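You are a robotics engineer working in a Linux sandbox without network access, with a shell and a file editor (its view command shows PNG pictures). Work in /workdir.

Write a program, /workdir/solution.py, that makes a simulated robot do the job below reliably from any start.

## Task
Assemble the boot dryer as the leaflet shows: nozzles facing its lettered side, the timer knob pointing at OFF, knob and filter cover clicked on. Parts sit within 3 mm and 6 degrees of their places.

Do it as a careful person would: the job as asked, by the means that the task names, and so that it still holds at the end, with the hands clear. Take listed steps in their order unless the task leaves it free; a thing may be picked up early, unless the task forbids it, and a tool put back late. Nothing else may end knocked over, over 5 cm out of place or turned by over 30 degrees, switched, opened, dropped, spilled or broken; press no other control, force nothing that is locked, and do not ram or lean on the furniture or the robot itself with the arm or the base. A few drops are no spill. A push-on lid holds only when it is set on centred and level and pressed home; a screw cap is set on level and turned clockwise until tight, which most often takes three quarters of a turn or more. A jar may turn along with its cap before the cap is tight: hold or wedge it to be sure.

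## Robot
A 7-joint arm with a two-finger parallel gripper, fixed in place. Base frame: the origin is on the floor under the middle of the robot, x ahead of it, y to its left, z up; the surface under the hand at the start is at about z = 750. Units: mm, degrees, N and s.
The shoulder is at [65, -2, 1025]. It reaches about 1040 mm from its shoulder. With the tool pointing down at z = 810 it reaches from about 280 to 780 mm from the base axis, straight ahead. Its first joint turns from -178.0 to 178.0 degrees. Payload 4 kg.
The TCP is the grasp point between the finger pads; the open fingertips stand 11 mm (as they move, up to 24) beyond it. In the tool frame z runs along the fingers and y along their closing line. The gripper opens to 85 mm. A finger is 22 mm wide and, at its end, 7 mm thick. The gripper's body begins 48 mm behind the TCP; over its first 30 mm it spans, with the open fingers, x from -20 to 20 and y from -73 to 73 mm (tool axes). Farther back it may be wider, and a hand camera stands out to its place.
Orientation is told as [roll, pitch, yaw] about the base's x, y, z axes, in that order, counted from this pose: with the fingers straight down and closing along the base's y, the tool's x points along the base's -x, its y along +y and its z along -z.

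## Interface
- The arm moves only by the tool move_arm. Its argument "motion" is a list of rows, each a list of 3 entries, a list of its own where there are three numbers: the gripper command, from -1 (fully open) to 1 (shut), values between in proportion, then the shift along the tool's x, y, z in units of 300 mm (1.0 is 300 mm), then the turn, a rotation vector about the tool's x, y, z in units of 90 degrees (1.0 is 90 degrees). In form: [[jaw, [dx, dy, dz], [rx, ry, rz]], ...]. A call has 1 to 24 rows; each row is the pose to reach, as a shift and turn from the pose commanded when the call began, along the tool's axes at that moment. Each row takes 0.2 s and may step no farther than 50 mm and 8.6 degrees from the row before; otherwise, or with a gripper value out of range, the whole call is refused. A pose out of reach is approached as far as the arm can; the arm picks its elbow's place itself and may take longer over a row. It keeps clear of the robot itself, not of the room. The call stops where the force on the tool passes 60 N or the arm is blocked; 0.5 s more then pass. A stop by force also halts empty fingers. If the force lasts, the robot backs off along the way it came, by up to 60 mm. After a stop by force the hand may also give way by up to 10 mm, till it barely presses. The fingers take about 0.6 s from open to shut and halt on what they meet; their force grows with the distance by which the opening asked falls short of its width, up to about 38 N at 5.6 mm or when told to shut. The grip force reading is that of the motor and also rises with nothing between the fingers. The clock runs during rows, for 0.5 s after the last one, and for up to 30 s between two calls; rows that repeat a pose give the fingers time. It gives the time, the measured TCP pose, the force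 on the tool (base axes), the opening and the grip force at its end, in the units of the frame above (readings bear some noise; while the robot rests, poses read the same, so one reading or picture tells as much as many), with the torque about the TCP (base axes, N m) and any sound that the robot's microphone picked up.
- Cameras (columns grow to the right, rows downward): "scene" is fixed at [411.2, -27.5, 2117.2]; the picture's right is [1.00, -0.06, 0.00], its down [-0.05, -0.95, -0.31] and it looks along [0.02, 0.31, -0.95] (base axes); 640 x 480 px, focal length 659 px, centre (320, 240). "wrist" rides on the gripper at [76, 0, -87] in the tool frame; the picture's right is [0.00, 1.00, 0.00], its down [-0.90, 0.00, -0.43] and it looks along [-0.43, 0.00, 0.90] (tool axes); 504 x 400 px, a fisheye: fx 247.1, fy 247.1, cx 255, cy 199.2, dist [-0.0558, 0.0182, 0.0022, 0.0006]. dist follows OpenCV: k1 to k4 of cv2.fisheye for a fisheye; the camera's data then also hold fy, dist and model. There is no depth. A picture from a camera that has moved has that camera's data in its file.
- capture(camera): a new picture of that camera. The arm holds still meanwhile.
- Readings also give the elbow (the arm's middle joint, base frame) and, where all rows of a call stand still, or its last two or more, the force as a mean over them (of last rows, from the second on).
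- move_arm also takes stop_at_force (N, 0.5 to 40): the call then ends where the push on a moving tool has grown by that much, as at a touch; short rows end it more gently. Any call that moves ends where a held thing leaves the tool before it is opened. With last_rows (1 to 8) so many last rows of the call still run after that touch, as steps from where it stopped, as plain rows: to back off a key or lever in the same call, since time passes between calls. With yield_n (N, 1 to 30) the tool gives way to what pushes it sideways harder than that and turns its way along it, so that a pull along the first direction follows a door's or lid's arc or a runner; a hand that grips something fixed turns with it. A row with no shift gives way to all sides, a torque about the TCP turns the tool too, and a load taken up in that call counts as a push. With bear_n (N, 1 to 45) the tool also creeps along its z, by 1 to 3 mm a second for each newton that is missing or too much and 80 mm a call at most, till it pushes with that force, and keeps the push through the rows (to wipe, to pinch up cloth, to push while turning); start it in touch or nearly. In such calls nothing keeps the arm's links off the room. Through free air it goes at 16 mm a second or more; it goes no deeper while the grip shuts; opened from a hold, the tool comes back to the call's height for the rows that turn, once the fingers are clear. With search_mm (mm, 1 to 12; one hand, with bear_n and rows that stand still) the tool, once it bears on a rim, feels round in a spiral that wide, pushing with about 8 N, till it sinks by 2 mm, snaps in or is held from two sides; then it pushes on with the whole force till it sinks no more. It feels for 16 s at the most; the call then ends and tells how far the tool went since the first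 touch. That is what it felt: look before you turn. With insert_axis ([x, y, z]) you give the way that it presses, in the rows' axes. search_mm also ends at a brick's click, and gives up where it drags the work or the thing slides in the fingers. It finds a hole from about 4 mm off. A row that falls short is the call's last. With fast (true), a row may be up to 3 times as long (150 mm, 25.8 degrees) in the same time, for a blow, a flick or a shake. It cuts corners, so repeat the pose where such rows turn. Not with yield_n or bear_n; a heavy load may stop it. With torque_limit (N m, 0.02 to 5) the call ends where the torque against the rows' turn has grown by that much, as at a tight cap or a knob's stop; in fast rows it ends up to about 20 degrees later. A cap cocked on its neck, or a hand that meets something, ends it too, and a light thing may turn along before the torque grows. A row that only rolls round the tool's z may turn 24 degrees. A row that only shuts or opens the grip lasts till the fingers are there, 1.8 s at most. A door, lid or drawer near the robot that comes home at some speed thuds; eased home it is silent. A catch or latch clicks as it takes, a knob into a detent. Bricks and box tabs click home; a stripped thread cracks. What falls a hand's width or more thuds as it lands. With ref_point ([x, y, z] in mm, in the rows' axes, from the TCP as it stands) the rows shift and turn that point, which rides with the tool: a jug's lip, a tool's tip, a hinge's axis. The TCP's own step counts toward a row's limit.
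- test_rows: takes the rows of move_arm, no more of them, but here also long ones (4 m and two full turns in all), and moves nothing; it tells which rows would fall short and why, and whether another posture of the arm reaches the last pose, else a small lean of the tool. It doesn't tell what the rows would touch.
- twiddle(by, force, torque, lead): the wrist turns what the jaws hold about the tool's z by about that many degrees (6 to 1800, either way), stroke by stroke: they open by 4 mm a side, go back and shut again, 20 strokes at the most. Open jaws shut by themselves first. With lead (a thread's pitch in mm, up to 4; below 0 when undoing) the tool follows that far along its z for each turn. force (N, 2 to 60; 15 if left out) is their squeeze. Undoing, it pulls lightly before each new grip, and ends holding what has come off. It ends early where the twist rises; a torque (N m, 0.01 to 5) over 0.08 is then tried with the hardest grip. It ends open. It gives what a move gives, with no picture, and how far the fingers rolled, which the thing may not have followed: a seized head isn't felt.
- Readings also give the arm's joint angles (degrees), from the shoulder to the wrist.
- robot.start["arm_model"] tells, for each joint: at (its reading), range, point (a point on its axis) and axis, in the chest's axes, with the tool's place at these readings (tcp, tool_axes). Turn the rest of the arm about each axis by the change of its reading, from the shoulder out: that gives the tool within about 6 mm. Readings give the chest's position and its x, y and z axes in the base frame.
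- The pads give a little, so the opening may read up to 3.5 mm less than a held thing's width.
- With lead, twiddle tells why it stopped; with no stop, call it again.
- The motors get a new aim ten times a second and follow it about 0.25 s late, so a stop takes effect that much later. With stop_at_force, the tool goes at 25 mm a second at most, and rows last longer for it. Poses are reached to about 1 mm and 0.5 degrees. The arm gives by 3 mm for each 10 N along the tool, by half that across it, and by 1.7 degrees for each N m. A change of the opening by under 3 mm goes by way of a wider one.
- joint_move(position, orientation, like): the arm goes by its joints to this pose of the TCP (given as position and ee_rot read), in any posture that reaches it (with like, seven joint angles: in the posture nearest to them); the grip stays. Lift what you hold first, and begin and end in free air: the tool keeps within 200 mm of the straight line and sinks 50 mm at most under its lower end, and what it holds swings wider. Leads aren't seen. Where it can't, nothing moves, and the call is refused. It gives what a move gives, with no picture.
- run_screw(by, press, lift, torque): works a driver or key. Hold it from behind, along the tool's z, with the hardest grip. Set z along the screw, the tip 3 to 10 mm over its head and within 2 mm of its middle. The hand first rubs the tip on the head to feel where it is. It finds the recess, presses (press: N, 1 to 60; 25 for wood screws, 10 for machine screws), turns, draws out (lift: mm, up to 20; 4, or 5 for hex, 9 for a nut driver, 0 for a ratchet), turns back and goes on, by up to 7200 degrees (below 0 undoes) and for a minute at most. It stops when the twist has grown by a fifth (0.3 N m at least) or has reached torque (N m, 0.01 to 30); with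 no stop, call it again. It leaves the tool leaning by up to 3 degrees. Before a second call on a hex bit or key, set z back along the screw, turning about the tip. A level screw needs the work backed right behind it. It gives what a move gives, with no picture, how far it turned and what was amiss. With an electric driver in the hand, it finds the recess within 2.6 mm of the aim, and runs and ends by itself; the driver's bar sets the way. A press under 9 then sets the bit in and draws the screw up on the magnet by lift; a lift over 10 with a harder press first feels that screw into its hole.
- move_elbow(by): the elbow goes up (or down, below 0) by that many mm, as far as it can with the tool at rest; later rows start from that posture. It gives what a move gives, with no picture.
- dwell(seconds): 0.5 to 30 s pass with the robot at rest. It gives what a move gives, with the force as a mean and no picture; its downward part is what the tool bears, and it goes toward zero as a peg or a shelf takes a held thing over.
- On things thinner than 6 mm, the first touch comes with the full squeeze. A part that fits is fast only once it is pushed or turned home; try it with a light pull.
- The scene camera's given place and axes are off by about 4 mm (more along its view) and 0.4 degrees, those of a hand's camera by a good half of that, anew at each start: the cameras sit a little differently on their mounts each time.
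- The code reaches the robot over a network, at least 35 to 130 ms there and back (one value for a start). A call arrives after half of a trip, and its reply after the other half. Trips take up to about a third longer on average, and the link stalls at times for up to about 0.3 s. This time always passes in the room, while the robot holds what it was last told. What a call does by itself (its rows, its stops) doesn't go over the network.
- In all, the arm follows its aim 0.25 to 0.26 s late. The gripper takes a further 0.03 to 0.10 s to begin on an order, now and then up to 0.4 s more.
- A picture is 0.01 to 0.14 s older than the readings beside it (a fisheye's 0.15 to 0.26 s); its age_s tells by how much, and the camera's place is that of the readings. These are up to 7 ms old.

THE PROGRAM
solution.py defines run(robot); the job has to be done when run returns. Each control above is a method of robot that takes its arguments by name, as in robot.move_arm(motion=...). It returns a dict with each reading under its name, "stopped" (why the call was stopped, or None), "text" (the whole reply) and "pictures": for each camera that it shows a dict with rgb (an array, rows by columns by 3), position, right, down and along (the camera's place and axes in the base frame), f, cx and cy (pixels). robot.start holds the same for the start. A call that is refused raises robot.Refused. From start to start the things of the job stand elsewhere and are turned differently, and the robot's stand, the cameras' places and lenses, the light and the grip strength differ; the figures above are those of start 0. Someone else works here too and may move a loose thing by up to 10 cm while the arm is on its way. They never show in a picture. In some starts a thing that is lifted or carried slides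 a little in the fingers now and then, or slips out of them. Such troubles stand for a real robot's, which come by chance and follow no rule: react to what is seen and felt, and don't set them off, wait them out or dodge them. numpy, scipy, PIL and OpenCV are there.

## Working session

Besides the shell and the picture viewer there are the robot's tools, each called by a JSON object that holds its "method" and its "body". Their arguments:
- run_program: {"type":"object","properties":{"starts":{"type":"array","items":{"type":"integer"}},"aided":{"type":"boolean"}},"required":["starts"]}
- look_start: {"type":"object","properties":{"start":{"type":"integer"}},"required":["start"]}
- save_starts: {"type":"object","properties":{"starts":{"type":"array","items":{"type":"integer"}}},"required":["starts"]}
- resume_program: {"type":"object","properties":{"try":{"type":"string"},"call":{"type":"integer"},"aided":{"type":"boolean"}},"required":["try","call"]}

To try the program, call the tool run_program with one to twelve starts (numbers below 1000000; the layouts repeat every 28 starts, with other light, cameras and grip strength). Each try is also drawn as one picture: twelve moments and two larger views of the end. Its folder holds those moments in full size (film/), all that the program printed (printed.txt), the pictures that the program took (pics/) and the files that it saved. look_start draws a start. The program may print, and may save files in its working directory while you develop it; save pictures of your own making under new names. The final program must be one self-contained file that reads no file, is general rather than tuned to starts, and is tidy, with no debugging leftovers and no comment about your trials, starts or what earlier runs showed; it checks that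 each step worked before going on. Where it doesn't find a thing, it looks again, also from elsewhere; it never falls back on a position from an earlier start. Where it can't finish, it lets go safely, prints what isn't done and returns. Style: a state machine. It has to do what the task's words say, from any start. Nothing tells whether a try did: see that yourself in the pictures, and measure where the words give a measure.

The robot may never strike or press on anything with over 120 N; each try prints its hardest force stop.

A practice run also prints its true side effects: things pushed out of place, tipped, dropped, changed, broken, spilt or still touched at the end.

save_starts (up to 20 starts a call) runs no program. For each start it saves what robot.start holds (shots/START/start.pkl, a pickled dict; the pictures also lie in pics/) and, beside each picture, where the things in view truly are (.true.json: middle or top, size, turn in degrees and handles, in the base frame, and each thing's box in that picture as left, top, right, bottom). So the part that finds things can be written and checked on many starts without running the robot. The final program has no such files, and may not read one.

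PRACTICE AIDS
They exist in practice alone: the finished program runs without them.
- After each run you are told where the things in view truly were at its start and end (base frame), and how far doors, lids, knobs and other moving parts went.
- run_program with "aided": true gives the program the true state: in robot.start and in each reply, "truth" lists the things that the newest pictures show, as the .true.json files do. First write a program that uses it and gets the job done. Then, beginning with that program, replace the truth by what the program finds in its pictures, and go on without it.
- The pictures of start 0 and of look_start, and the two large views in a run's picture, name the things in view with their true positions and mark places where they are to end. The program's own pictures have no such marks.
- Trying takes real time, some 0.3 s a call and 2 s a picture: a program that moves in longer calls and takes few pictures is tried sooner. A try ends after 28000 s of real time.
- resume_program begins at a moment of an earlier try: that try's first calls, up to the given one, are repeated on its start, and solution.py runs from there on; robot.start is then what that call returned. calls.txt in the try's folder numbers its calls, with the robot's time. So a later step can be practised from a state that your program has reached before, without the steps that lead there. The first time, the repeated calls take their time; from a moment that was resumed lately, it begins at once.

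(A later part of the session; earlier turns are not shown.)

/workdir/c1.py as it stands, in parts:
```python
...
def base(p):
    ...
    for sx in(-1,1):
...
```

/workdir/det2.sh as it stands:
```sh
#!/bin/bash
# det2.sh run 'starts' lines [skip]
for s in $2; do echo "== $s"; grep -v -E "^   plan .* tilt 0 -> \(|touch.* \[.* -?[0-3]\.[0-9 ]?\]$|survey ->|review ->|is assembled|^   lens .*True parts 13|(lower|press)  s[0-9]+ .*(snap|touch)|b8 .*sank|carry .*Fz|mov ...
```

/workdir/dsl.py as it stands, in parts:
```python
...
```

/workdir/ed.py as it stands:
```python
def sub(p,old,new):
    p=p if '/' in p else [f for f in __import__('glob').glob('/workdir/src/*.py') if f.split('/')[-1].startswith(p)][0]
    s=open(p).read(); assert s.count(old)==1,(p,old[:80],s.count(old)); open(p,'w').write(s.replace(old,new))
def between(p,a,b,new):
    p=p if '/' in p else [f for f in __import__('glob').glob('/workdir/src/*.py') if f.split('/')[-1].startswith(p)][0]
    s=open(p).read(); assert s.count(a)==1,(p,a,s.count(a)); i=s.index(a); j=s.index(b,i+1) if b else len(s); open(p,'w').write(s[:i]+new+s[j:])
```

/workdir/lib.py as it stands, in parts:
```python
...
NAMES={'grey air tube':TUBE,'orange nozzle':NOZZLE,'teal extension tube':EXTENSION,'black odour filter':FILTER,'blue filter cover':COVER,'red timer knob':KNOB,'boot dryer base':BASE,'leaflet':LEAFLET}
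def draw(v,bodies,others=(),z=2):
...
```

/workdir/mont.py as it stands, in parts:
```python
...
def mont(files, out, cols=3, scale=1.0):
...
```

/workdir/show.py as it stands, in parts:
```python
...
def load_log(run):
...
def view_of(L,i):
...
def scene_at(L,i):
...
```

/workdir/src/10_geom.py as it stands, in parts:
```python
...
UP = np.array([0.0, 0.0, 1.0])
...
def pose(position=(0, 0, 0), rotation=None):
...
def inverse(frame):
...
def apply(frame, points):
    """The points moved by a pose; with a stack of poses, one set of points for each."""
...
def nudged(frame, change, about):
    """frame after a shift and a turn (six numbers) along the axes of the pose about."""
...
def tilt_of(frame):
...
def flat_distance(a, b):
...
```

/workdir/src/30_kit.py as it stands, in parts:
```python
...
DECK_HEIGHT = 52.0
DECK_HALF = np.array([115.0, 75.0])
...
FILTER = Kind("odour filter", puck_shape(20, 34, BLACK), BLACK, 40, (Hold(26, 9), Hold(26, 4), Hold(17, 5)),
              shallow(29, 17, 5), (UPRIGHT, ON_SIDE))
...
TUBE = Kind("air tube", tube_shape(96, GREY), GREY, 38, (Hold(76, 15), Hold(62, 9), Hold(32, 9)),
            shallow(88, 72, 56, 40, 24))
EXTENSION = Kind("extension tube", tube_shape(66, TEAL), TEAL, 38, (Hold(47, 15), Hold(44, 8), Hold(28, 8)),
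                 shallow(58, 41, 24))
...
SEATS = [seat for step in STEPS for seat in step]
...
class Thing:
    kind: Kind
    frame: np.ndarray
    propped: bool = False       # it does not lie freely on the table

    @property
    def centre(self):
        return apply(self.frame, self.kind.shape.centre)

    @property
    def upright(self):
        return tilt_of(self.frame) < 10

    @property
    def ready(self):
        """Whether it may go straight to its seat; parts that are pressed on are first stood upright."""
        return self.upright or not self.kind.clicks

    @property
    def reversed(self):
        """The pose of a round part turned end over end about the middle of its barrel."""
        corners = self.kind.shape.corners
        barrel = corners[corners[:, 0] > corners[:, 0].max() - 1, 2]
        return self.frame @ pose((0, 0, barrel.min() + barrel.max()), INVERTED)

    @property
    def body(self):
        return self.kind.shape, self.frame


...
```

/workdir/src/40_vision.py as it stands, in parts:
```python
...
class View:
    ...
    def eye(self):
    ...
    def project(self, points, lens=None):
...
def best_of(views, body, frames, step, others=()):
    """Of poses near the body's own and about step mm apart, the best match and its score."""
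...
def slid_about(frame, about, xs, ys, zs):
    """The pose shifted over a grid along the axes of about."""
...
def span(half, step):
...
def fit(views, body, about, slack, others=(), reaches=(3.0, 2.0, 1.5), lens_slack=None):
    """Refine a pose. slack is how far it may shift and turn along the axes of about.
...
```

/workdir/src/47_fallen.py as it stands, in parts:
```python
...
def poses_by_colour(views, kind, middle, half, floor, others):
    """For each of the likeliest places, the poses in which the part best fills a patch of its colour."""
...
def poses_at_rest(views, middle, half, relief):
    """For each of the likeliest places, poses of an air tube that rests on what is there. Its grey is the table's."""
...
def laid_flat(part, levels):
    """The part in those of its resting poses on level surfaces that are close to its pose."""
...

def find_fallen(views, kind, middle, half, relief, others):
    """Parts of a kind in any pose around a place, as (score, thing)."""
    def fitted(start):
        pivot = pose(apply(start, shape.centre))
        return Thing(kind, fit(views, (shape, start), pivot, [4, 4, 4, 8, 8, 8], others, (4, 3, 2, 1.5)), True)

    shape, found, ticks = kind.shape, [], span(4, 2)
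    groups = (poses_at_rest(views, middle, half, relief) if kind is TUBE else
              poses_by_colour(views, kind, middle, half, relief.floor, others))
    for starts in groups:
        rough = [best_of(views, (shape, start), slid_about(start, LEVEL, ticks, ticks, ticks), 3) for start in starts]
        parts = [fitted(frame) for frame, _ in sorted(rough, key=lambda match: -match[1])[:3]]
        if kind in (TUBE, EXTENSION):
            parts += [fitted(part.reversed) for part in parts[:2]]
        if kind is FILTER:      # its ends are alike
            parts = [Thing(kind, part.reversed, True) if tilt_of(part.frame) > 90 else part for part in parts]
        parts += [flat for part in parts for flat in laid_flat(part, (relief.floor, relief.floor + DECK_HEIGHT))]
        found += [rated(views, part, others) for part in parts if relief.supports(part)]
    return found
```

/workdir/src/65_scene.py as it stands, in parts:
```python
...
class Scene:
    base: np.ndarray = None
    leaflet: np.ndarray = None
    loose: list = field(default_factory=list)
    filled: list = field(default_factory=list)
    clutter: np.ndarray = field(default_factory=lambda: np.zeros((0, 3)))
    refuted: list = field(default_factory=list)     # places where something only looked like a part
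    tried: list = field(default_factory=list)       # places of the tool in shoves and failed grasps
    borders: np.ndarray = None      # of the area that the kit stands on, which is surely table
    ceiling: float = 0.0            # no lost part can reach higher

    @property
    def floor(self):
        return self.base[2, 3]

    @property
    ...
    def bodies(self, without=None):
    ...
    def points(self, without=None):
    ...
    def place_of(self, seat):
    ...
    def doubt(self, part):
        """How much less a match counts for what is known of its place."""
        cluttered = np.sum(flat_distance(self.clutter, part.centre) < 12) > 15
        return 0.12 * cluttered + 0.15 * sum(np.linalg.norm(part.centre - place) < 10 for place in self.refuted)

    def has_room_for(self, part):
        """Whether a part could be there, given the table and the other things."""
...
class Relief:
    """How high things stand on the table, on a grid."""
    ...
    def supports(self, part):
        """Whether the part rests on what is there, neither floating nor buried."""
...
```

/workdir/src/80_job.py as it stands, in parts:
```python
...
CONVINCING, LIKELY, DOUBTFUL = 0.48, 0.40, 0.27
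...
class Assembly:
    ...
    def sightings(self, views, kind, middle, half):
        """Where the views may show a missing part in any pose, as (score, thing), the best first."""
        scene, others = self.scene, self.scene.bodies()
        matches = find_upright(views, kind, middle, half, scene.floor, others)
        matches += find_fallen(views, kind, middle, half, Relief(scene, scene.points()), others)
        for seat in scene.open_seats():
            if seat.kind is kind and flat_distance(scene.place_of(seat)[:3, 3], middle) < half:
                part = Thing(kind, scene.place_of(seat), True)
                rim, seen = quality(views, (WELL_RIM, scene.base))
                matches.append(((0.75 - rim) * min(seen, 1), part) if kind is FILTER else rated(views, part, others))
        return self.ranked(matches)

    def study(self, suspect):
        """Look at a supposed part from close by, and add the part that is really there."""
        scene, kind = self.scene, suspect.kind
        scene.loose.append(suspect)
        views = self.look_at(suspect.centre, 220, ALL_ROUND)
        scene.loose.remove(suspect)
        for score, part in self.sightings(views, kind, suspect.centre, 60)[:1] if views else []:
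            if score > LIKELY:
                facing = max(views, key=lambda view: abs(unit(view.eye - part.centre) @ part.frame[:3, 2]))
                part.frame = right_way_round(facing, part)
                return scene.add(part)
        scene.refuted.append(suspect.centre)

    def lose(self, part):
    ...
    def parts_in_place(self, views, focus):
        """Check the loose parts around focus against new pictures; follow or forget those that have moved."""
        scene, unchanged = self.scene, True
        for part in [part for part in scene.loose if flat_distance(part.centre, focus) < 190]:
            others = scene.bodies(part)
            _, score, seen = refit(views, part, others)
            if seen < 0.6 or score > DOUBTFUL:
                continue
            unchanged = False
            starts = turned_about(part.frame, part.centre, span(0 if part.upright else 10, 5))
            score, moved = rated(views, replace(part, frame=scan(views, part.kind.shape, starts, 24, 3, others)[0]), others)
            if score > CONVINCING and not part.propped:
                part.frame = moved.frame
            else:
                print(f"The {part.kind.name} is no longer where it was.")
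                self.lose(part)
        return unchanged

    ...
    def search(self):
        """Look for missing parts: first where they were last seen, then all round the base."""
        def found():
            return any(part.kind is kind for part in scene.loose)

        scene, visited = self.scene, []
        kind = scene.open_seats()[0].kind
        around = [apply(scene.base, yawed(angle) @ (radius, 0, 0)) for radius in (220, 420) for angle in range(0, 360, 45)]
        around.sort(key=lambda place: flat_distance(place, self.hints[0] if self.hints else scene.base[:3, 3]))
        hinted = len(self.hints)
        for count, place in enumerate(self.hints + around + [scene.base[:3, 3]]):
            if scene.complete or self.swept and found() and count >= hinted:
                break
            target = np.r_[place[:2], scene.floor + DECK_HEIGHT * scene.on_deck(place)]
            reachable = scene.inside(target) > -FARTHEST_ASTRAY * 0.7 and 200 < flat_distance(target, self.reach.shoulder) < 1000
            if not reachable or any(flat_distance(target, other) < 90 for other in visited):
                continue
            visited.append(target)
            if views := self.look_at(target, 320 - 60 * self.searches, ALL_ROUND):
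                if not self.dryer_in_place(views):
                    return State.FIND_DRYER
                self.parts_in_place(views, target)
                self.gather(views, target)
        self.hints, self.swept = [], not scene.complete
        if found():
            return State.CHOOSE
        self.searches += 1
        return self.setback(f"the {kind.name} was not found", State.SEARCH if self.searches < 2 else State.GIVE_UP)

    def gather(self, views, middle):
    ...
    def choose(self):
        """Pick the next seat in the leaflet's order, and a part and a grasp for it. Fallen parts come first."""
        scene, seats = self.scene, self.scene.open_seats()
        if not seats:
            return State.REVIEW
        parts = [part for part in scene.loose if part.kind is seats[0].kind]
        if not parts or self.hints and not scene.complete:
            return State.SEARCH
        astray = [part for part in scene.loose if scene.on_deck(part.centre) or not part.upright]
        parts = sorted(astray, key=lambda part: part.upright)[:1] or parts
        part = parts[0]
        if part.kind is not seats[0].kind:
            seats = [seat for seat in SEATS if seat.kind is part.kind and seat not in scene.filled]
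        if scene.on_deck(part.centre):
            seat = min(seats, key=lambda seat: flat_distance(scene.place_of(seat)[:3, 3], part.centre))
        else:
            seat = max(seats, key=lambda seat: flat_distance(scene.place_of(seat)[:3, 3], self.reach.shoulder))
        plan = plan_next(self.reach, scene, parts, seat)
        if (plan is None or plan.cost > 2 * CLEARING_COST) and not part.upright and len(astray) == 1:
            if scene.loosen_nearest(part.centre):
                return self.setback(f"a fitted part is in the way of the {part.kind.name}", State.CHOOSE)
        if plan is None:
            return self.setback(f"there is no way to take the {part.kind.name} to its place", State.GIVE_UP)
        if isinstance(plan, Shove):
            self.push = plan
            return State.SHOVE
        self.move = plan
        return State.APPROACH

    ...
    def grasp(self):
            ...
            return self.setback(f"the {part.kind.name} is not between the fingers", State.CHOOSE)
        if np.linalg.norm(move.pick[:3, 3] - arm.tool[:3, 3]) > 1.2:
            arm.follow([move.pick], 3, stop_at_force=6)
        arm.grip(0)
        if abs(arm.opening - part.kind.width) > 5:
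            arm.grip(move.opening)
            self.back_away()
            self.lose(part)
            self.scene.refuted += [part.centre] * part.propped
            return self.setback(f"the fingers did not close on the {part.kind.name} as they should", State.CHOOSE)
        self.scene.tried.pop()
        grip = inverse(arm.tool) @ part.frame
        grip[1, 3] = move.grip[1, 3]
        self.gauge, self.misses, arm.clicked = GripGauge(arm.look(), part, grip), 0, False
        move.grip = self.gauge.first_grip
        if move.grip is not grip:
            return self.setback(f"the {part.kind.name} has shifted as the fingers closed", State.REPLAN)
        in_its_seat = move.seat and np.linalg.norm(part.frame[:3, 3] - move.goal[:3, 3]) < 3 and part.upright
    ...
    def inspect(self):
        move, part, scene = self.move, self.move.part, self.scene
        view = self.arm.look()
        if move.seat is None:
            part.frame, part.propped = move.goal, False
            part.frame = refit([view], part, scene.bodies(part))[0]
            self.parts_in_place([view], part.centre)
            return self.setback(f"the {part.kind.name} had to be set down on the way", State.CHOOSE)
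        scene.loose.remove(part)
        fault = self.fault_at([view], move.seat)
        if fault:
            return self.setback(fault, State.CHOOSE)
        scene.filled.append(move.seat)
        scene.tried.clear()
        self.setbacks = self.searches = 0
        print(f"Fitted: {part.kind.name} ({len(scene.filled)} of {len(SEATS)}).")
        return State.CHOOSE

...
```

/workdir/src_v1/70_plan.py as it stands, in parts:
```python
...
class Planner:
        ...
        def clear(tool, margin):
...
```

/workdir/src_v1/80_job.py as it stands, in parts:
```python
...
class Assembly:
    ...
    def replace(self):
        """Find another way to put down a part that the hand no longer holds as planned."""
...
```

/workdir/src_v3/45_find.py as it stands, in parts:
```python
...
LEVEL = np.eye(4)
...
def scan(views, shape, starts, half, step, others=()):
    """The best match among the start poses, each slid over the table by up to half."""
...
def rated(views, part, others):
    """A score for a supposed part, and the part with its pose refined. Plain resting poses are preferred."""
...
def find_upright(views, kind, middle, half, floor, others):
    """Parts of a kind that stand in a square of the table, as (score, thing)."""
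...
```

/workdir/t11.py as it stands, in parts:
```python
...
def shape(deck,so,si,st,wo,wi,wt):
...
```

```bash
cd /workdir; for s in 46 28 30 32 33 34 35 37; do echo -n "$s: drops $(grep -c 'slipped out' runs/023_start$s/details.txt) forced $(grep -c FORCED runs/023_start$s/details.txt); "; done; echo; ./det2.sh 023 '34' 45; ./det2.sh 023 '33' 60
```

```text
46: drops 3 forced 3; 28: drops 1 forced 1; 30: drops 3 forced 3; 32: drops 0 forced 0; 33: drops 3 forced 1; 34: drops 2 forced 2; 35: drops 3 forced 3; 37: drops 3 forced 2; 
== 34
FORCED DROP odour filter over [-116.  -33.  111.] #46
! The odour filter slipped out of the fingers.
found odour filter [-182  -55   17]  err [-1.8  1.4  0.3] tilt 0.0/0
FORCED DROP filter cover over [  0.  35. 122.] #87
! The filter cover slipped out of the fingers.
sight filter cover [ 0 35] 4 0.48 err [-1.   1.3  2.5] tilt 16.1/0 #102
study filter cover [  7 -22] 4 0.39 err [-2.7  0.3  2.1] tilt 14.5/0 #115
sight filter cover [  52 -192] 4 0.51 err [-1.7  0.4  0.3] tilt 180.0/0 #128
study filter cover [  8 -23] 4 - #141
sight filter cover [  0 220] 4 0.34 err [-9.4 -5.2 -9.9] tilt 90.8/0 #154
study filter cover [  6 -33] 4 - #167
sight filter cover [156 156] 4 0.33 err [-0.8  0.9  0.3] tilt 180.0/0 #180
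study filter cover [  8 -22] 4 0.36 err [-1.4  0.6  0.3] tilt 0.0/0 #193
sight filter cover [-156  156] 4 - #206
sight filter cover [220   0] 4 - #219
sight filter cover [-220    0] 4 - #233
sight filter cover [ 156 -156] 4 0.42 err [-2.9  6.3 -8.1] tilt 108.7/0 #247
study filter cover [  3 -20] 4 - #261
sight filter cover [-156 -156] 4 - #274
sight filter cover [  0 420] 4 - #287
sight filter cover [297 297] 4 - #300
sight filter cover [-297  297] 4 - #313
sight filter cover [420   0] 4 - #326
sight filter cover [-420    0] 4 - #340
sight filter cover [ 297 -297] 4 - #354
! The filter cover was not found.
search -> SEARCH 74s cpu #354
sight filter cover [220   0] 4 - #368
sight filter cover [-156  156] 4 - #381
sight filter cover [-220    0] 4 0.47 err [ 4.8 -1.4 -8.5] tilt 52.1/0 #394
study filter cover [ 13 -20] 4 - #407
sight filter cover [ 156 -156] 4 - #420
sight filter cover [  0 220] 4 - #433
sight filter cover [156 156] 4 - #446
sight filter cover [-156 -156] 4 - #460
sight filter cover [   0 -220] 4 - #473
sight filter cover [420   0] 4 0.50 err [ 37.8 -32.6  19.8] tilt 141.2/0 #486
study filter cover [ 59 -17] 4 - #499
sight filter cover [-297  297] 4 - #512
sight filter cover [-420    0] 4 - #525
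sight filter cover [ 297 -297] 4 - #538
sight filter cover [297 297] 4 - #551
sight filter cover [  0 420] 4 - #564
sight filter cover [0 0] 4 - #578
! The filter cover was not found.
== 33
FORCED DROP odour filter over [ -0.  16. 114.] #43
! The odour filter slipped out of the fingers.
study odour filter [ 13 -13] 4 0.83 err [ 1.6 -0.7 -0.2] tilt 90.0/90 #73
found odour filter [ 13 -13  72]  err [ 1.6 -0.7 -0.2] tilt 90.0/90
plan odour filter [ 13 -13  72] tilt 90 -> (0, 36) cost 11.6 lean 30/60 open 64.0 #73
measure [-1.7  0.   3.9] [-0.4 -8.3  0. ] err [ 4.2 -2.9 -4.5] tilt 8.0/179 #87
! The odour filter has slid in the fingers.
measure [0.2 0.1 0.8] [-0.5 -2.7  0. ] err [-0.9  3.5 -4.3] tilt 2.7/174 #95
! The odour filter has slid in the fingers.
UNSEEN SLIDE err [-1.2  4.4 -4.4] tilt 0.2/171 #99
! The timer knob is not between the fingers.
found timer knob [  36 -258    9]  err [ 1.9 -0.2 -0.2] yaw 7 tilt 0.0/0
! The extension tube slipped out of the fingers.
study extension tube [-40 136] 4 0.69 err [ 2.  -0.9  0.8] tilt 90.0/90 #285
found extension tube [-41 136  19]  err [ 2.  -0.9  0.8] tilt 90.0/90
! A fitted part is in the way of the extension tube.
plan extension tube [-80  43 167] tilt 0 -> [-215   26] t0 cost 75.0 lean 10/10 open 62.0 #285
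! A fitted part is in the way of the extension tube.
plan air tube [-80  43 102] tilt 0 -> [-197  -69] t0 cost 75.0 lean 0/0 open 62.0 #302
plan SHOVE extension tube [-93.  52.   0.] cost 26.5 lean 18 #318
choose -> SHOVE 47s cpu #318
! The extension tube lay where it could not be grasped.
study extension tube [-136  103] 4 0.61 err [ 1.6 -1.1  0.8] tilt 90.0/90 #351
found extension tube [-136  103   19]  err [ 1.6 -1.1  0.8] tilt 90.0/90
plan extension tube [-136  103   19] tilt 90 -> [ -82 -168] t90 cost 18.4 lean 18/10 open 52.0 #351
plan extension tube [ -49 -171   19] tilt 90 -> [ -81 -165] t90 cost 11.6 lean 0/0 open 62.0 #368
! The extension tube is no longer where it was.
study extension tube [ -58 -218] 4 0.65 err [ 1.9 -0.5 -0.2] tilt 90.0/90 #409
found extension tube [ -58 -218   19]  err [ 1.9 -0.5 -0.2] tilt 90.0/90
plan extension tube [ -58 -218   19] tilt 90 -> [ -90 -212] t90 cost 11.6 lean 0/0 open 62.0 #409
plan extension tube [ -59 -226   19] tilt 90 -> [ -92 -220] t90 cost 11.6 lean 0/0 open 62.0 #426
plan extension tube [ -61 -228   19] tilt 90 -> [ -93 -222] t90 cost 11.6 lean 0/0 open 62.0 #442
! The extension tube slipped out of the fingers.
study extension tube [ -60 -261] 4 0.61 err [ 1.8 -1.1 -0.2] tilt 90.0/90 #477
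found extension tube [ -60 -261   19]  err [ 1.8 -1.1 -0.2] tilt 90.0/90
plan extension tube [ -60 -261   19] tilt 90 -> [ -14 -222] t90 cost 12.0 lean 0/0 open 62.0 #477
plan extension tube [  17 -210   19] tilt 90 -> [ -15 -204] t90 cost 11.6 lean 0/0 open 62.0 #494
plan extension tube [  17 -210   19] tilt 90 -> [ -15 -204] t90 cost 11.6 lean 0/0 open 62.0 #511
plan extension tube [  18 -209   19] tilt 90 -> [ -14 -203] t90 cost 11.6 lean 0/0 open 62.0 #529
plan extension tube [  19 -206   19] tilt 90 -> [ -13 -200] t90 cost 11.6 lean 0/0 open 62.0 #545
plan extension tube [  18 -202   19] tilt 90 -> [ -14 -196] t90 cost 11.6 lean 0/0 open 62.0 #562
plan extension tube [  18 -202   19] tilt 90 -> [ -14 -196] t90 cost 11.6 lean 0/0 open 62.0 #579
plan extension tube [  19 -201   19] tilt 90 -> [ -14 -195] t90 cost 11.6 lean 0/0 open 62.0 #596
plan extension tube [  19 -200   19] tilt 90 -> [ -13 -194] t90 cost 11.6 lean 0/0 open 62.0 #613
plan extension tube [  20 -200   19] tilt 90 -> [ -12 -194] t90 cost 11.6 lean 0/0 open 62.0 #629
! Not done: air tube, extension tube, extension tube, nozzle, nozzle, nozzle, nozzle.
truly teal extension tube [  18 -199   18] 90
truly black odour filter [-2 35 69] 180
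```

```bash
cd /workdir && cat > t39.py <<'E'
# python t39.py run kind idx... : sightings on the four views before each idx
from dsl import *
L=load_log(sys.argv[1]); k=globals()[sys.argv[2]]; ims=[]
for hi in map(int,sys.argv[3:]):
    I=[i for i in range(hi) if L[i][0]=='capture'][-4:]; V=[view_of(L,i) for i in I]; sc=scene_at(L,I[0]); b=inverse(sc.base)
    if L[I[0]][3]['state']=='search' and sum(p.kind is k for p in sc.loose)>=sum(s.kind is k for s in SEATS if s not in sc.filled): sc.loose.pop()
    known=[p.centre for p in sc.loose]+[apply(sc.place_of(s),s.kind.shape.centre) for s in sc.filled]
    T=[t for i in I for t in L[i][2]['truth'] if NAMES.get(t['name']) is k]; t=max(T,key=lambda t:min(np.linalg.norm(t['centre']-q) for q in known)); p=np.array(t['centre']); O=sc.bodies()
    F=sorted(find_fallen(V,k,p,60,Relief(sc,sc.points()),O)+find_upright(V,k,p,60,sc.floor,O),key=lambda f:-f[0])
    print(hi,'true',apply(b,p).round(),t['tilt'],[(round(float(s),2),round(tilt_of(q.frame)),(q.centre-p).round().tolist(),q.propped) for s,q in F[:5]])
    for v in V:
        im=draw(v,[F[0][1].body] if F else [],O,3); u=((v.project(p)+.5)*3).astype(int); h=160
        im=cv2.copyMakeBorder(im,h,h,h,h,0); u=np.clip(u,0,v.size*3); ims.append(im[u[1]:u[1]+2*h,u[0]:u[0]+2*h].copy())
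mont(ims,'/workdir/v/a.png',4,1)
E
OMP_NUM_THREADS=1 timeout 300 python t39.py 023_start34 COVER 115 193;  ./det2.sh 023 '28' 50
```

```text
115 true [  9. -22.  64.] 0 [(0.33, 134, [-2.0, 1.0, 1.0], True), (0.33, 138, [-1.0, -0.0, 3.0], True), (0.32, 132, [-2.0, 1.0, 0.0], True), (0.3, 129, [-2.0, 0.0, 1.0], True), (0.2, 50, [-3.0, 0.0, 25.0], True)]
193 true [  9. -22.  64.] 0 [(0.32, 19, [-2.0, -0.0, 2.0], True), (0.29, 128, [-1.0, -0.0, 1.0], True), (0.28, 131, [-1.0, -0.0, 2.0], True), (0.25, 131, [-2.0, 0.0, -0.0], True), (0.2, 50, [-2.0, 0.0, 25.0], True)]
== 28
FORCED DROP air tube over [186.  25.  90.] #139
! The air tube slipped out of the fingers.
sight air tube [186  25] 4 0.43 err [1.6 3.5 0.5] tilt 90.0/90 #154
study air tube [181 -17] 4 0.40 err [1.2 2.  0.5] tilt 90.0/90 #167
study air tube [153 320] 4 - #180
sight air tube [295   8] 4 0.30 err [16.4 -5.4  0.5] tilt 90.0/90 #193
study air tube [165 -24] 4 0.32 err [15.8 -5.3  0.5] tilt 90.0/90 #206
sight air tube [156 156] 4 0.33 err [ -5.8 -11.6   0.5] tilt 90.0/90 #219
study air tube [174  -2] 4 - #232
sight air tube [ 156 -156] 4 - #245
sight air tube [420   0] 4 0.49 err [ 0.2 -0.3  0.5] tilt 90.0/90 #258
study air tube [179 -14] 4 - #271
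sight air tube [  0 220] 4 0.28 err [-85.5 -56.1  -4.3] tilt 22.0/0 #286
study air tube [-71  59] 4 - #299
sight air tube [297 297] 4 - #313
sight air tube [   0 -220] 4 - #326
sight air tube [ 297 -297] 4 - #339
sight air tube [-156  156] 4 0.27 err [ -95.9 -378.8  -94.7] tilt 94.0/0 #352
study air tube [-319  266] 4 - #365
sight air tube [-156 -156] 4 - #378
sight air tube [-220    0] 4 - #391
sight air tube [-297  297] 4 - #404
sight air tube [-297 -297] 4 0.34 err [113.1 144.8  27.7] tilt 48.6/0 #417
study air tube [ -35 -221] 4 0.30 err [121.9 120.6 -35.8] tilt 85.0/0 #430
sight air tube [-420    0] 4 0.53 err [-52.7 -84.7 -15.8] tilt 50.9/0 #443
study air tube [-113   51] 4 - #458
study air tube [-147  -17] 4 - #471
sight air tube [0 0] 4 - #486
search -> CHOOSE 335s cpu #486
sight air tube [-156 -156] 4 - #518
sight air tube [156 156] 4 0.34 err [ 11.4 -17.2   0.5] tilt 90.0/90 #532
study air tube [159 -12] 4 - #545
sight air tube [220   0] 4 0.31 err [-322.4 -104.9  -53.7] tilt 0.0/0 #558
study air tube [197 362] 4 - #572
sight air tube [-220    0] 4 - #585
sight air tube [ 156 -156] 4 - #598
sight air tube [  0 220] 4 - #613
sight air tube [   0 -220] 4 - #626
sight air tube [-156  156] 4 - #641
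sight air tube [297 297] 4 - #655
sight air tube [420   0] 4 0.30 err [ 4.6  0.5 21.8] tilt 59.4/90 #668
study air tube [177 -18] 4 - #681
sight air tube [-297 -297] 4 - #694
sight air tube [-420    0] 4 0.42 err [-47.8 -94.   -6. ] tilt 129.0/0 #707
study air tube [-124   53] 4 - #720
sight air tube [-297  297] 4 0.27 err [   1.2 -412.8  -82.5] tilt 90.0/0 #733
study air tube [-405  210] 4 - #746
sight air tube [ 297 -297] 4 - #759
sight air tube [0 0] 4 - #773
! The air tube was not found.
```

View /workdir/v/a.png

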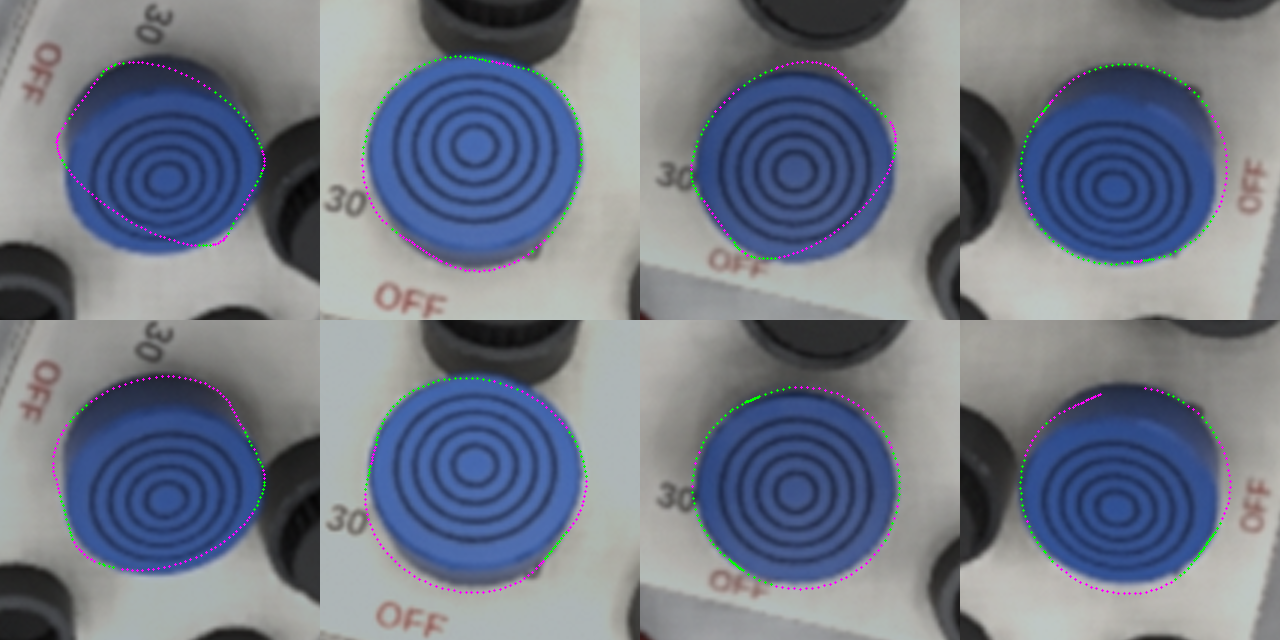

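```bash
cd /workdir && OMP_NUM_THREADS=1 timeout 300 python t39.py 023_start28 TUBE 154 167 271; ./det2.sh 023 '35' 70 | grep -v "^sight.* - #" | tail -32
```

```text
154 true [179. -14.  18.] 90 [(0.43, 90, [2.0, 4.0, 1.0], False), (0.43, 90, [2.0, 4.0, 1.0], False), (0.43, 90, [2.0, 4.0, 1.0], False), (0.39, 91, [1.0, 3.0, 0.0], True), (0.39, 91, [1.0, 3.0, 0.0], True)]
167 true [179. -14.  18.] 90 [(0.39, 90, [1.0, 2.0, 1.0], False), (0.39, 90, [1.0, 2.0, 1.0], False), (0.36, 90, [-1.0, -3.0, 1.0], False), (0.35, 90, [1.0, 2.0, 0.0], True), (0.35, 90, [1.0, 2.0, 0.0], True)]
271 true [179. -14.  18.] 90 [(0.41, 90, [1.0, 2.0, 1.0], False), (0.36, 90, [1.0, 2.0, 0.0], True), (0.36, 90, [2.0, 3.0, 1.0], False), (0.36, 90, [2.0, 3.0, 1.0], False), (0.36, 90, [2.0, 4.0, 1.0], False)]
== 35
FORCED DROP air tube over [116.  43. 141.] #129
! The air tube slipped out of the fingers.
sight air tube [115  43] 4 0.42 err [ 2.3 -3.2  0.7] tilt 90.0/90 #144
study air tube [150 114] 4 0.52 err [ 0.9 -0.1  0.7] tilt 90.0/90 #157
found air tube [146 114  19]  err [ 0.9 -0.1  0.7] tilt 90.0/90
plan air tube [146 114  19] tilt 90 -> [182  88] t90 cost 12.7 lean 10/10 open 62.0 #157
plan air tube [230  88  19] tilt 90 -> (80, 43) cost 7.2 lean 20/70 open 62.0 #172
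! The air tube is no longer where it was.
! Things have moved.
sight air tube [230  88] 4 0.35 err [-4.2 -2.9  0.7] tilt 90.0/90 #188
study air tube [229  78] 4 0.57 err [ 0.4 -0.3  0.7] tilt 90.0/90 #201
found air tube [229  83  19]  err [ 0.4 -0.3  0.7] tilt 90.0/90
plan air tube [229  83  19] tilt 90 -> (80, 43) cost 7.2 lean 20/70 open 62.0 #201
FORCED DROP air tube over [ 79. -44. 139.] #227
! The air tube slipped out of the fingers.
study air tube [  85 -148] 4 0.59 err [ 0.6 -0.5  0.7] tilt 90.0/90 #255
found air tube [  85 -149   19]  err [ 0.6 -0.5  0.7] tilt 90.0/90
plan air tube [  85 -149   19] tilt 90 -> (80, -43) cost 6.5 lean 30/60 open 62.0 #255
! The air tube has shifted as the fingers closed.
UNSEEN SLIDE err [ 7.  -3.3  3.1] tilt 0.4/12 #269
#274 lower  b8 Fz7 went: [5.2, 3.7, 0.8] [ 5.9  4.3 18.5]
! The air tube did not go home.
measure [-12.6  -0.1 -10.7] [  0.2 -12.1  -0. ] err [ 0.7  0.2 -0.4] tilt 12.0/11 #278
! The air tube has slid in the fingers.
FORCED DROP nozzle over [ -66. -158.  157.] #333
! The nozzle slipped out of the fingers.
plan nozzle [377 -97  42] tilt 0 -> [349 -63] t0 cost 7.8 lean 0/0 open 64.0 #541
measure [ 0.6 -2.2 -3. ] [1.3 0.7 3. ] err [1.  0.3 0. ] yaw -1 tilt 3.2/2 #572
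! The nozzle has slid in the fingers.
! The nozzle was not found.
search -> SEARCH 55s cpu #752
```

View /workdir/v/a.png

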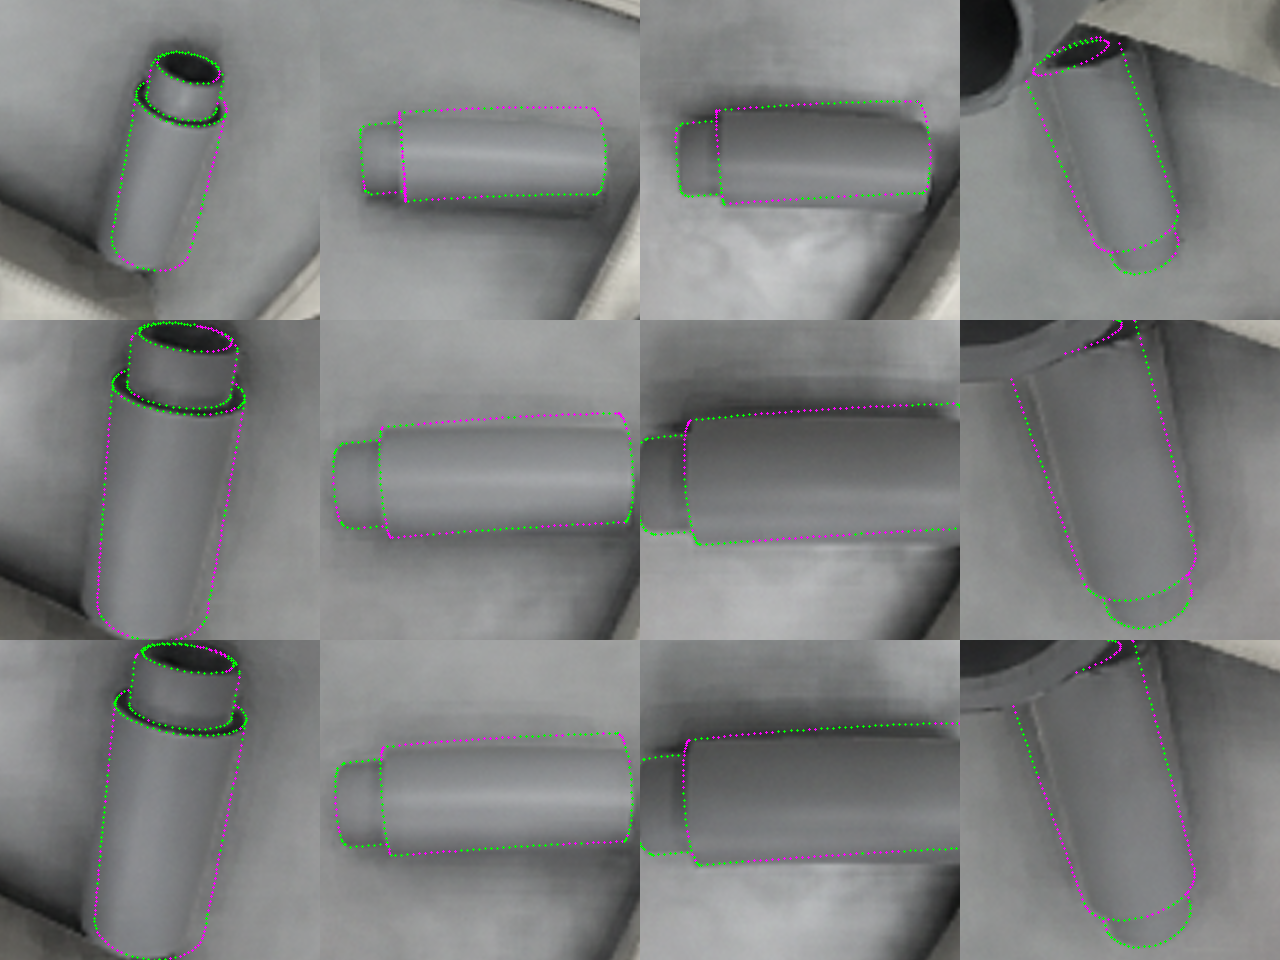

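```bash
cd /workdir && cat > e4.py <<'E'
from ed import *
between('47','''def find_fallen(''',None,'''def fitted_freely(views, kind, start, others):
    pivot = pose(apply(start, kind.shape.centre))
    return Thing(kind, fit(views, (kind.shape, start), pivot, [4, 4, 4, 8, 8, 8], others, (4, 3, 2, 1.5)), True)


def polished(views, match, others):
    """A match, as (score, thing), bettered if possible from starts a little way round it."""
    for _ in range(3):
        part, ticks = match[1], span(6, 1.5)
        axes = np.eye(3) if part.propped else [UP]
        starts = [nudged(part.frame, [0, 0, 0, *angle * axis], pose(part.centre)) for axis in axes for angle in span(12, 3)]
        grid = (ticks[::2],) * 3 if part.propped else (ticks, ticks, [0])
        rough = sorted((best_of(views, (part.kind.shape, start), slid_about(start, LEVEL, *grid), 1.5, others)
                        for start in starts), key=lambda rough: -rough[1])
        parts = [fitted_freely(views, part.kind, frame, others) if part.propped else replace(part, frame=frame)
                 for frame, _ in rough[:3]]
        best = max((rated(views, part, others) for part in parts), key=lambda match: match[0])
        if best[0] < match[0] + 0.01:
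            break
        match = best
    return match


def find_fallen(views, kind, middle, half, relief, others):
    """Parts of a kind in any pose around a place, as (score, thing)."""
    shape, found, ticks = kind.shape, [], span(4, 2)
    groups = (poses_at_rest(views, middle, half, relief) if kind is TUBE else
              poses_by_colour(views, kind, middle, half, relief.floor, others))
    for starts in groups:
        rough = [best_of(views, (shape, start), slid_about(start, LEVEL, ticks, ticks, ticks), 3) for start in starts]
        rough.sort(key=lambda match: -match[1])
        parts = [fitted_freely(views, kind, frame, others) for frame, _ in rough[:3]]
        if kind in (TUBE, EXTENSION):
            parts += [fitted_freely(views, kind, part.reversed, others) for part in parts[:2]]
        if kind is FILTER:      # its ends are alike
            parts = [Thing(kind, part.reversed, True) if tilt_of(part.frame) > 90 else part for part in parts]
        parts += [flat for part in parts for flat in laid_flat(part, (relief.floor, relief.floor + DECK_HEIGHT))]
        matches = [rated(views, part, others) for part in parts if relief.supports(part)]
        for propped in (False, True):
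            best = max((match for match in matches if match[1].propped == propped), key=lambda match: match[0], default=None)
            if best and best[0] > 0.2:
                matches.append(polished(views, best, others))
        found += [match for match in matches if relief.supports(match[1])]
    return found


''')
sub('80','''        matches = find_upright(views, kind, middle, half, scene.floor, others)
        matches += find_fallen(views, kind, middle, half, Relief(scene, scene.points()), others)
''','''        relief = Relief(scene, scene.points())
        matches = find_upright(views, kind, middle, half, scene.floor, others)
        if flat_distance(middle, scene.base[:3, 3]) < half + DECK_HALF.max():
            on_deck = find_upright(views, kind, scene.base[:3, 3], DECK_HALF.max(), scene.floor + DECK_HEIGHT, others)
            matches += [(score, part) for score, part in on_deck
                        if flat_distance(part.centre, middle) < half and relief.supports(part)]
        matches += find_fallen(views, kind, middle, half, relief, others)
''')
sub('80','''            if score > LIKELY:
''','''            if score > LIKELY - 0.06 * self.searches:
''')
sub('80','''        scene.refuted.append(suspect.centre)
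''','''        scene.unconfirmed.append(suspect.centre)
''')
sub('80','''            self.scene.refuted += [part.centre] * part.propped
''','''            self.scene.unconfirmed += [part.centre] * part.propped
''')
sub('80','''        self.searches += 1
''','''        self.searches += 1
        scene.unconfirmed.clear()
''')
sub('65','''    tried: list''','''    unconfirmed: list = field(default_factory=list)     # places where a closer look did not bear a part out
    tried: list''')
sub('65','''        return 0.12 * cluttered + 0.15 * sum(np.linalg.norm(part.centre - place) < 10 for place in self.refuted)
''','''        return 0.12 * cluttered + 0.15 * sum(np.linalg.norm(part.centre - place) < 10
                                             for place in self.refuted + self.unconfirmed)
''')
sub('80','''            score, moved = rated(views, replace(part, frame=scan(views, part.kind.shape, starts, 24, 3, others)[0]), others)
''','''            moved = replace(part, frame=scan(views, part.kind.shape, starts, 24, 3, others)[0])
            score, moved = polished(views, rated(views, moved, others), others)
''')
sub('30','''    propped: bool = False       # it does not lie freely on the table
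''','''    propped: bool = False       # it does not lie freely on the table
    parked: bool = False        # the hand has laid it in a free place
''')
sub('80','''            part.frame, part.propped = move.goal, False
''','''            part.frame, part.propped, part.parked = move.goal, False, True
''')
sub('80','''        astray = [part for part in scene.loose if scene.on_deck(part.centre) or not part.upright]
''','''        astray = [part for part in scene.loose
                  if (scene.on_deck(part.centre) or not part.upright) and (part in parts or not part.parked)]
''')
sub('./t39.py','''+find_upright(V,k,p,60,sc.floor,O)''','''+find_upright(V,k,p,60,sc.floor,O)+find_upright(V,k,sc.base[:3,3],115,sc.floor+52,O)''')
E
python e4.py; (OMP_NUM_THREADS=1 timeout 300 python t39.py 023_start34 COVER 102 115 193 > tmp/a.txt; cat tmp/a.txt) & time OMP_NUM_THREADS=1 timeout 300 python t39.py 023_start28 TUBE 154 167 206 271; wait
```

```text
102 true [  9. -22.  64.] 0 [(0.7, 0, [-1.0, 1.0, 0.0], False), (0.67, 180, [-1.0, 1.0, -1.0], True), (0.67, 179, [-1.0, 1.0, -1.0], True), (0.42, 142, [-2.0, 1.0, 4.0], True), (0.37, 135, [-2.0, 0.0, 0.0], True)]
115 true [  9. -22.  64.] 0 [(0.65, 0, [-1.0, 1.0, 0.0], False), (0.39, 141, [-1.0, -1.0, 4.0], True), (0.33, 134, [-2.0, 1.0, 1.0], True), (0.33, 134, [-2.0, 1.0, 1.0], True), (0.33, 138, [-1.0, -0.0, 3.0], True)]
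193 true [  9. -22.  64.] 0 [(0.66, 0, [-1.0, 1.0, 0.0], False), (0.62, 1, [-1.0, 1.0, 0.0], True), (0.38, 141, [-1.0, -1.0, 4.0], True), (0.32, 19, [-2.0, -0.0, 2.0], True), (0.29, 128, [-1.0, -0.0, 1.0], True)]
154 true [179. -14.  18.] 90 [(0.6, 0, [84.0, -60.0, 81.0], False), (0.56, 90, [0.0, -0.0, 1.0], False), (0.52, 91, [0.0, -0.0, -0.0], True), (0.43, 90, [2.0, 4.0, 1.0], False), (0.43, 90, [2.0, 4.0, 1.0], False)]
167 true [179. -14.  18.] 90 [(0.62, 90, [0.0, -0.0, 1.0], False), (0.58, 90, [0.0, -0.0, 0.0], True), (0.39, 90, [1.0, 2.0, 1.0], False), (0.39, 90, [1.0, 2.0, 1.0], False), (0.36, 90, [-1.0, -3.0, 1.0], False)]
206 true [179. -14.  18.] 90 [(0.6, 90, [0.0, -0.0, 1.0], False), (0.57, 91, [0.0, -0.0, -0.0], True), (0.57, 91, [0.0, -0.0, -0.0], True), (0.49, 90, [1.0, 0.0, 1.0], False), (0.49, 90, [1.0, 0.0, 1.0], False)]
271 true [179. -14.  18.] 90 [(0.6, 90, [0.0, -1.0, 1.0], False), (0.6, 90, [0.0, -1.0, 1.0], False), (0.56, 90, [0.0, -1.0, 0.0], True), (0.41, 90, [1.0, 2.0, 1.0], False), (0.36, 90, [1.0, 2.0, 0.0], True)]
real	0m56.862s
user	1m22.897s
sys	0m0.290s
```

```bash
cd /workdir && OMP_NUM_THREADS=1 timeout 200 python mk3.py 023; (OMP_NUM_THREADS=1 timeout 500 python t22.py grey > tmp/r1.txt &  OMP_NUM_THREADS=1 timeout 500 python t22.py red,teal,blue,black,orange > tmp/r2.txt; wait); cut -c1-110 tmp/r1.txt; grep -E "MISS|false 0.[3-9]|ok 0.[0-5]" tmp/r2.txt | cut -c1-110; wc -l tmp/r2.txt
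```

```text
11_283 grey [36 45 92] 95 | ok 0.61 e1.1/96 P | near 0.46/85 | false 0.30 [-50 -15  84] 33s
12_104 grey [ -87 -171   18] 90 | ok 0.71 e2.0/90  | near 0.51/90 | false 0.26  26s
12_166 grey [ 88 130  18] 90 | MISS | near 0.38/90 | false 0.31 [ 44 132  19] 25s
12_204 grey [-141   45   18] 90 | ok 0.62 e1.4/90  | near 0.41/90 | false 0.29  26s
13_267 grey [-208   52   19] 90 | ok 0.48 e1.8/90  | near 0.30/89 | false 0.22  21s
13_319 grey [52  2 82] 104 | ok 0.64 e1.3/105 P | near 0.43/76 | false 0.25  20s
13_356 grey [52  2 82] 104 | ok 0.58 e1.1/105 P | near 0.42/76 | false 0.28  23s
14_355 grey [ -32 -138   19] 90 | ok 0.72 e0.8/90  | near 0.55/90 | false 0.29  25s
14_400 grey [161  58  18] 90 | ok 0.59 e1.1/90  | near 0.38/90 | false 0.23  22s
14_438 grey [ 34 119  19] 90 | ok 0.57 e1.0/90  | near 0.41/90 | false 0.28  29s
14_480 grey [161  57  18] 90 | ok 0.51 e1.0/90  | near 0.36/90 | false 0.25  28s
17_284 grey [-153   15   18] 90 | ok 0.52 e1.1/90  | near 0.20/90 | false 0.27  21s
17_341 grey [-153   15   18] 90 | MISS  | false 0.25  17s
17_384 grey [-155   18   18] 90 | ok 0.52 e1.1/90  | near 0.32/90 | false 0.23  20s
1_109 grey [ 81  42 102] 0 | ok 0.65 e0.6/0 P | near 0.33/180 | false 0.26  18s
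1_147 grey [ 81  42 102] 0 | ok 0.67 e0.8/0 P | near 0.36/180 | false 0.29  19s
21_120 grey [ -40 -152   19] 90 | ok 0.63 e2.0/90  | near 0.45/90 | false 0.25  20s
21_182 grey [ -40 -152   19] 90 | ok 0.58 e1.9/90  | near 0.40/90 | false 0.28  24s
3_292 grey [ 63 202  19] 90 | ok 0.39 e1.7/90  | near 0.36/84 | false 0.29  26s
3_329 grey [-49  70 100] 0 | ok 0.66 e1.4/0  | near 0.31/180 | false 0.30 [ -81 -238   13] 23s
3_383 grey [ -1  36 100] 0 | ok 0.63 e1.1/0 P | near 0.38/86 | false 0.30 [ 60 237  56] 27s
5_073 blac [ 0 39 84] 45 | MISS  | false 0.24  5s
9_047 blac [137  30  19] 90 | ok 0.83 e1.2/87 P | near 0.64/71 | false 0.54 [134  33  50] 6s
12_047 blac [ 3 38 83] 41 | MISS  | false 0.27  5s
12_307 teal [-50  -7  84] 0 | ok 0.50 e1.1/0 P | near 0.23/178 | false 0.11  7s
13_046 blac [-150 -146   17] 0 | ok 0.94 e1.4/0   | false 0.45 [-427 -120   10] 5s
13_189 red  [  -2 -116    9] 0 | MISS    2s
13_215 red  [  1 -70  61] 0 | ok 0.90 e0.9/0  | near 0.55/36 | false 0.31 [ 30 202  58] 7s
14_107 red  [ -38 -147   15] 86 | ok 0.75 e1.2/90   | false 0.51 [ 53 162  24] 6s
14_628 teal [-87  38  94] 19 | ok 0.59 e2.3/22 P | near 0.31/90 | false 0.22  12s
1_086 red  [-10 -64  68] 90 | ok 0.72 e1.2/90  | near 0.37/136 | false 0.38 [ 73 213  22] 7s
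3_189 red  [-156 -102    9] 180 | MISS    2s
4_090 red  [ -33 -108    8] 180 | ok 0.69 e2.5/178 P | near 0.64/166 | false 0.32 [ 74 208  55] 6s
6_132 red  [-11 -63  67] 86 | ok 0.72 e1.7/87 P | near 0.39/60 | false 0.42 [ 56 210  26] 6s
6_163 red  [-11 -63  67] 86 | MISS  | false 0.79 [-537   52   16] 6s
6_181 red  [-11 -63  67] 86 | MISS  | false 0.80 [-540   53   15] 5s
6_199 red  [-11 -63  67] 86 | MISS  | false 0.78 [-540   53   14] 6s
6_234 red  [-11 -63  67] 86 | MISS  | false 0.68 [-192  -26   15] 6s
9_046 blac [107 134  20] 90 | ok 0.90 e1.5/90   | false 0.34 [-332  211   28] 5s
31_180 teal [-124   97   19] 90 | ok 0.59 e0.8/90  | near 0.36/90 | false 0.20  8s
31_803 oran [146  13  18] 71 | ok 0.28 e3.7/71  | near 0.37/55 | false 0.18  7s
34_052 blac [-179  -55   17] 0 | ok 0.93 e2.3/0   | false 0.36 [-390 -112   12] 5s
37_042 blac [176 -55  17] 0 | ok 0.94 e1.7/0  | near 0.40/57 | false 0.31 [419  -5  17] 6s
37_065 blac [175 -53  17] 0 | ok 0.93 e1.8/0   | false 0.41 [426 -11   9] 6s
63 tmp/r2.txt
```

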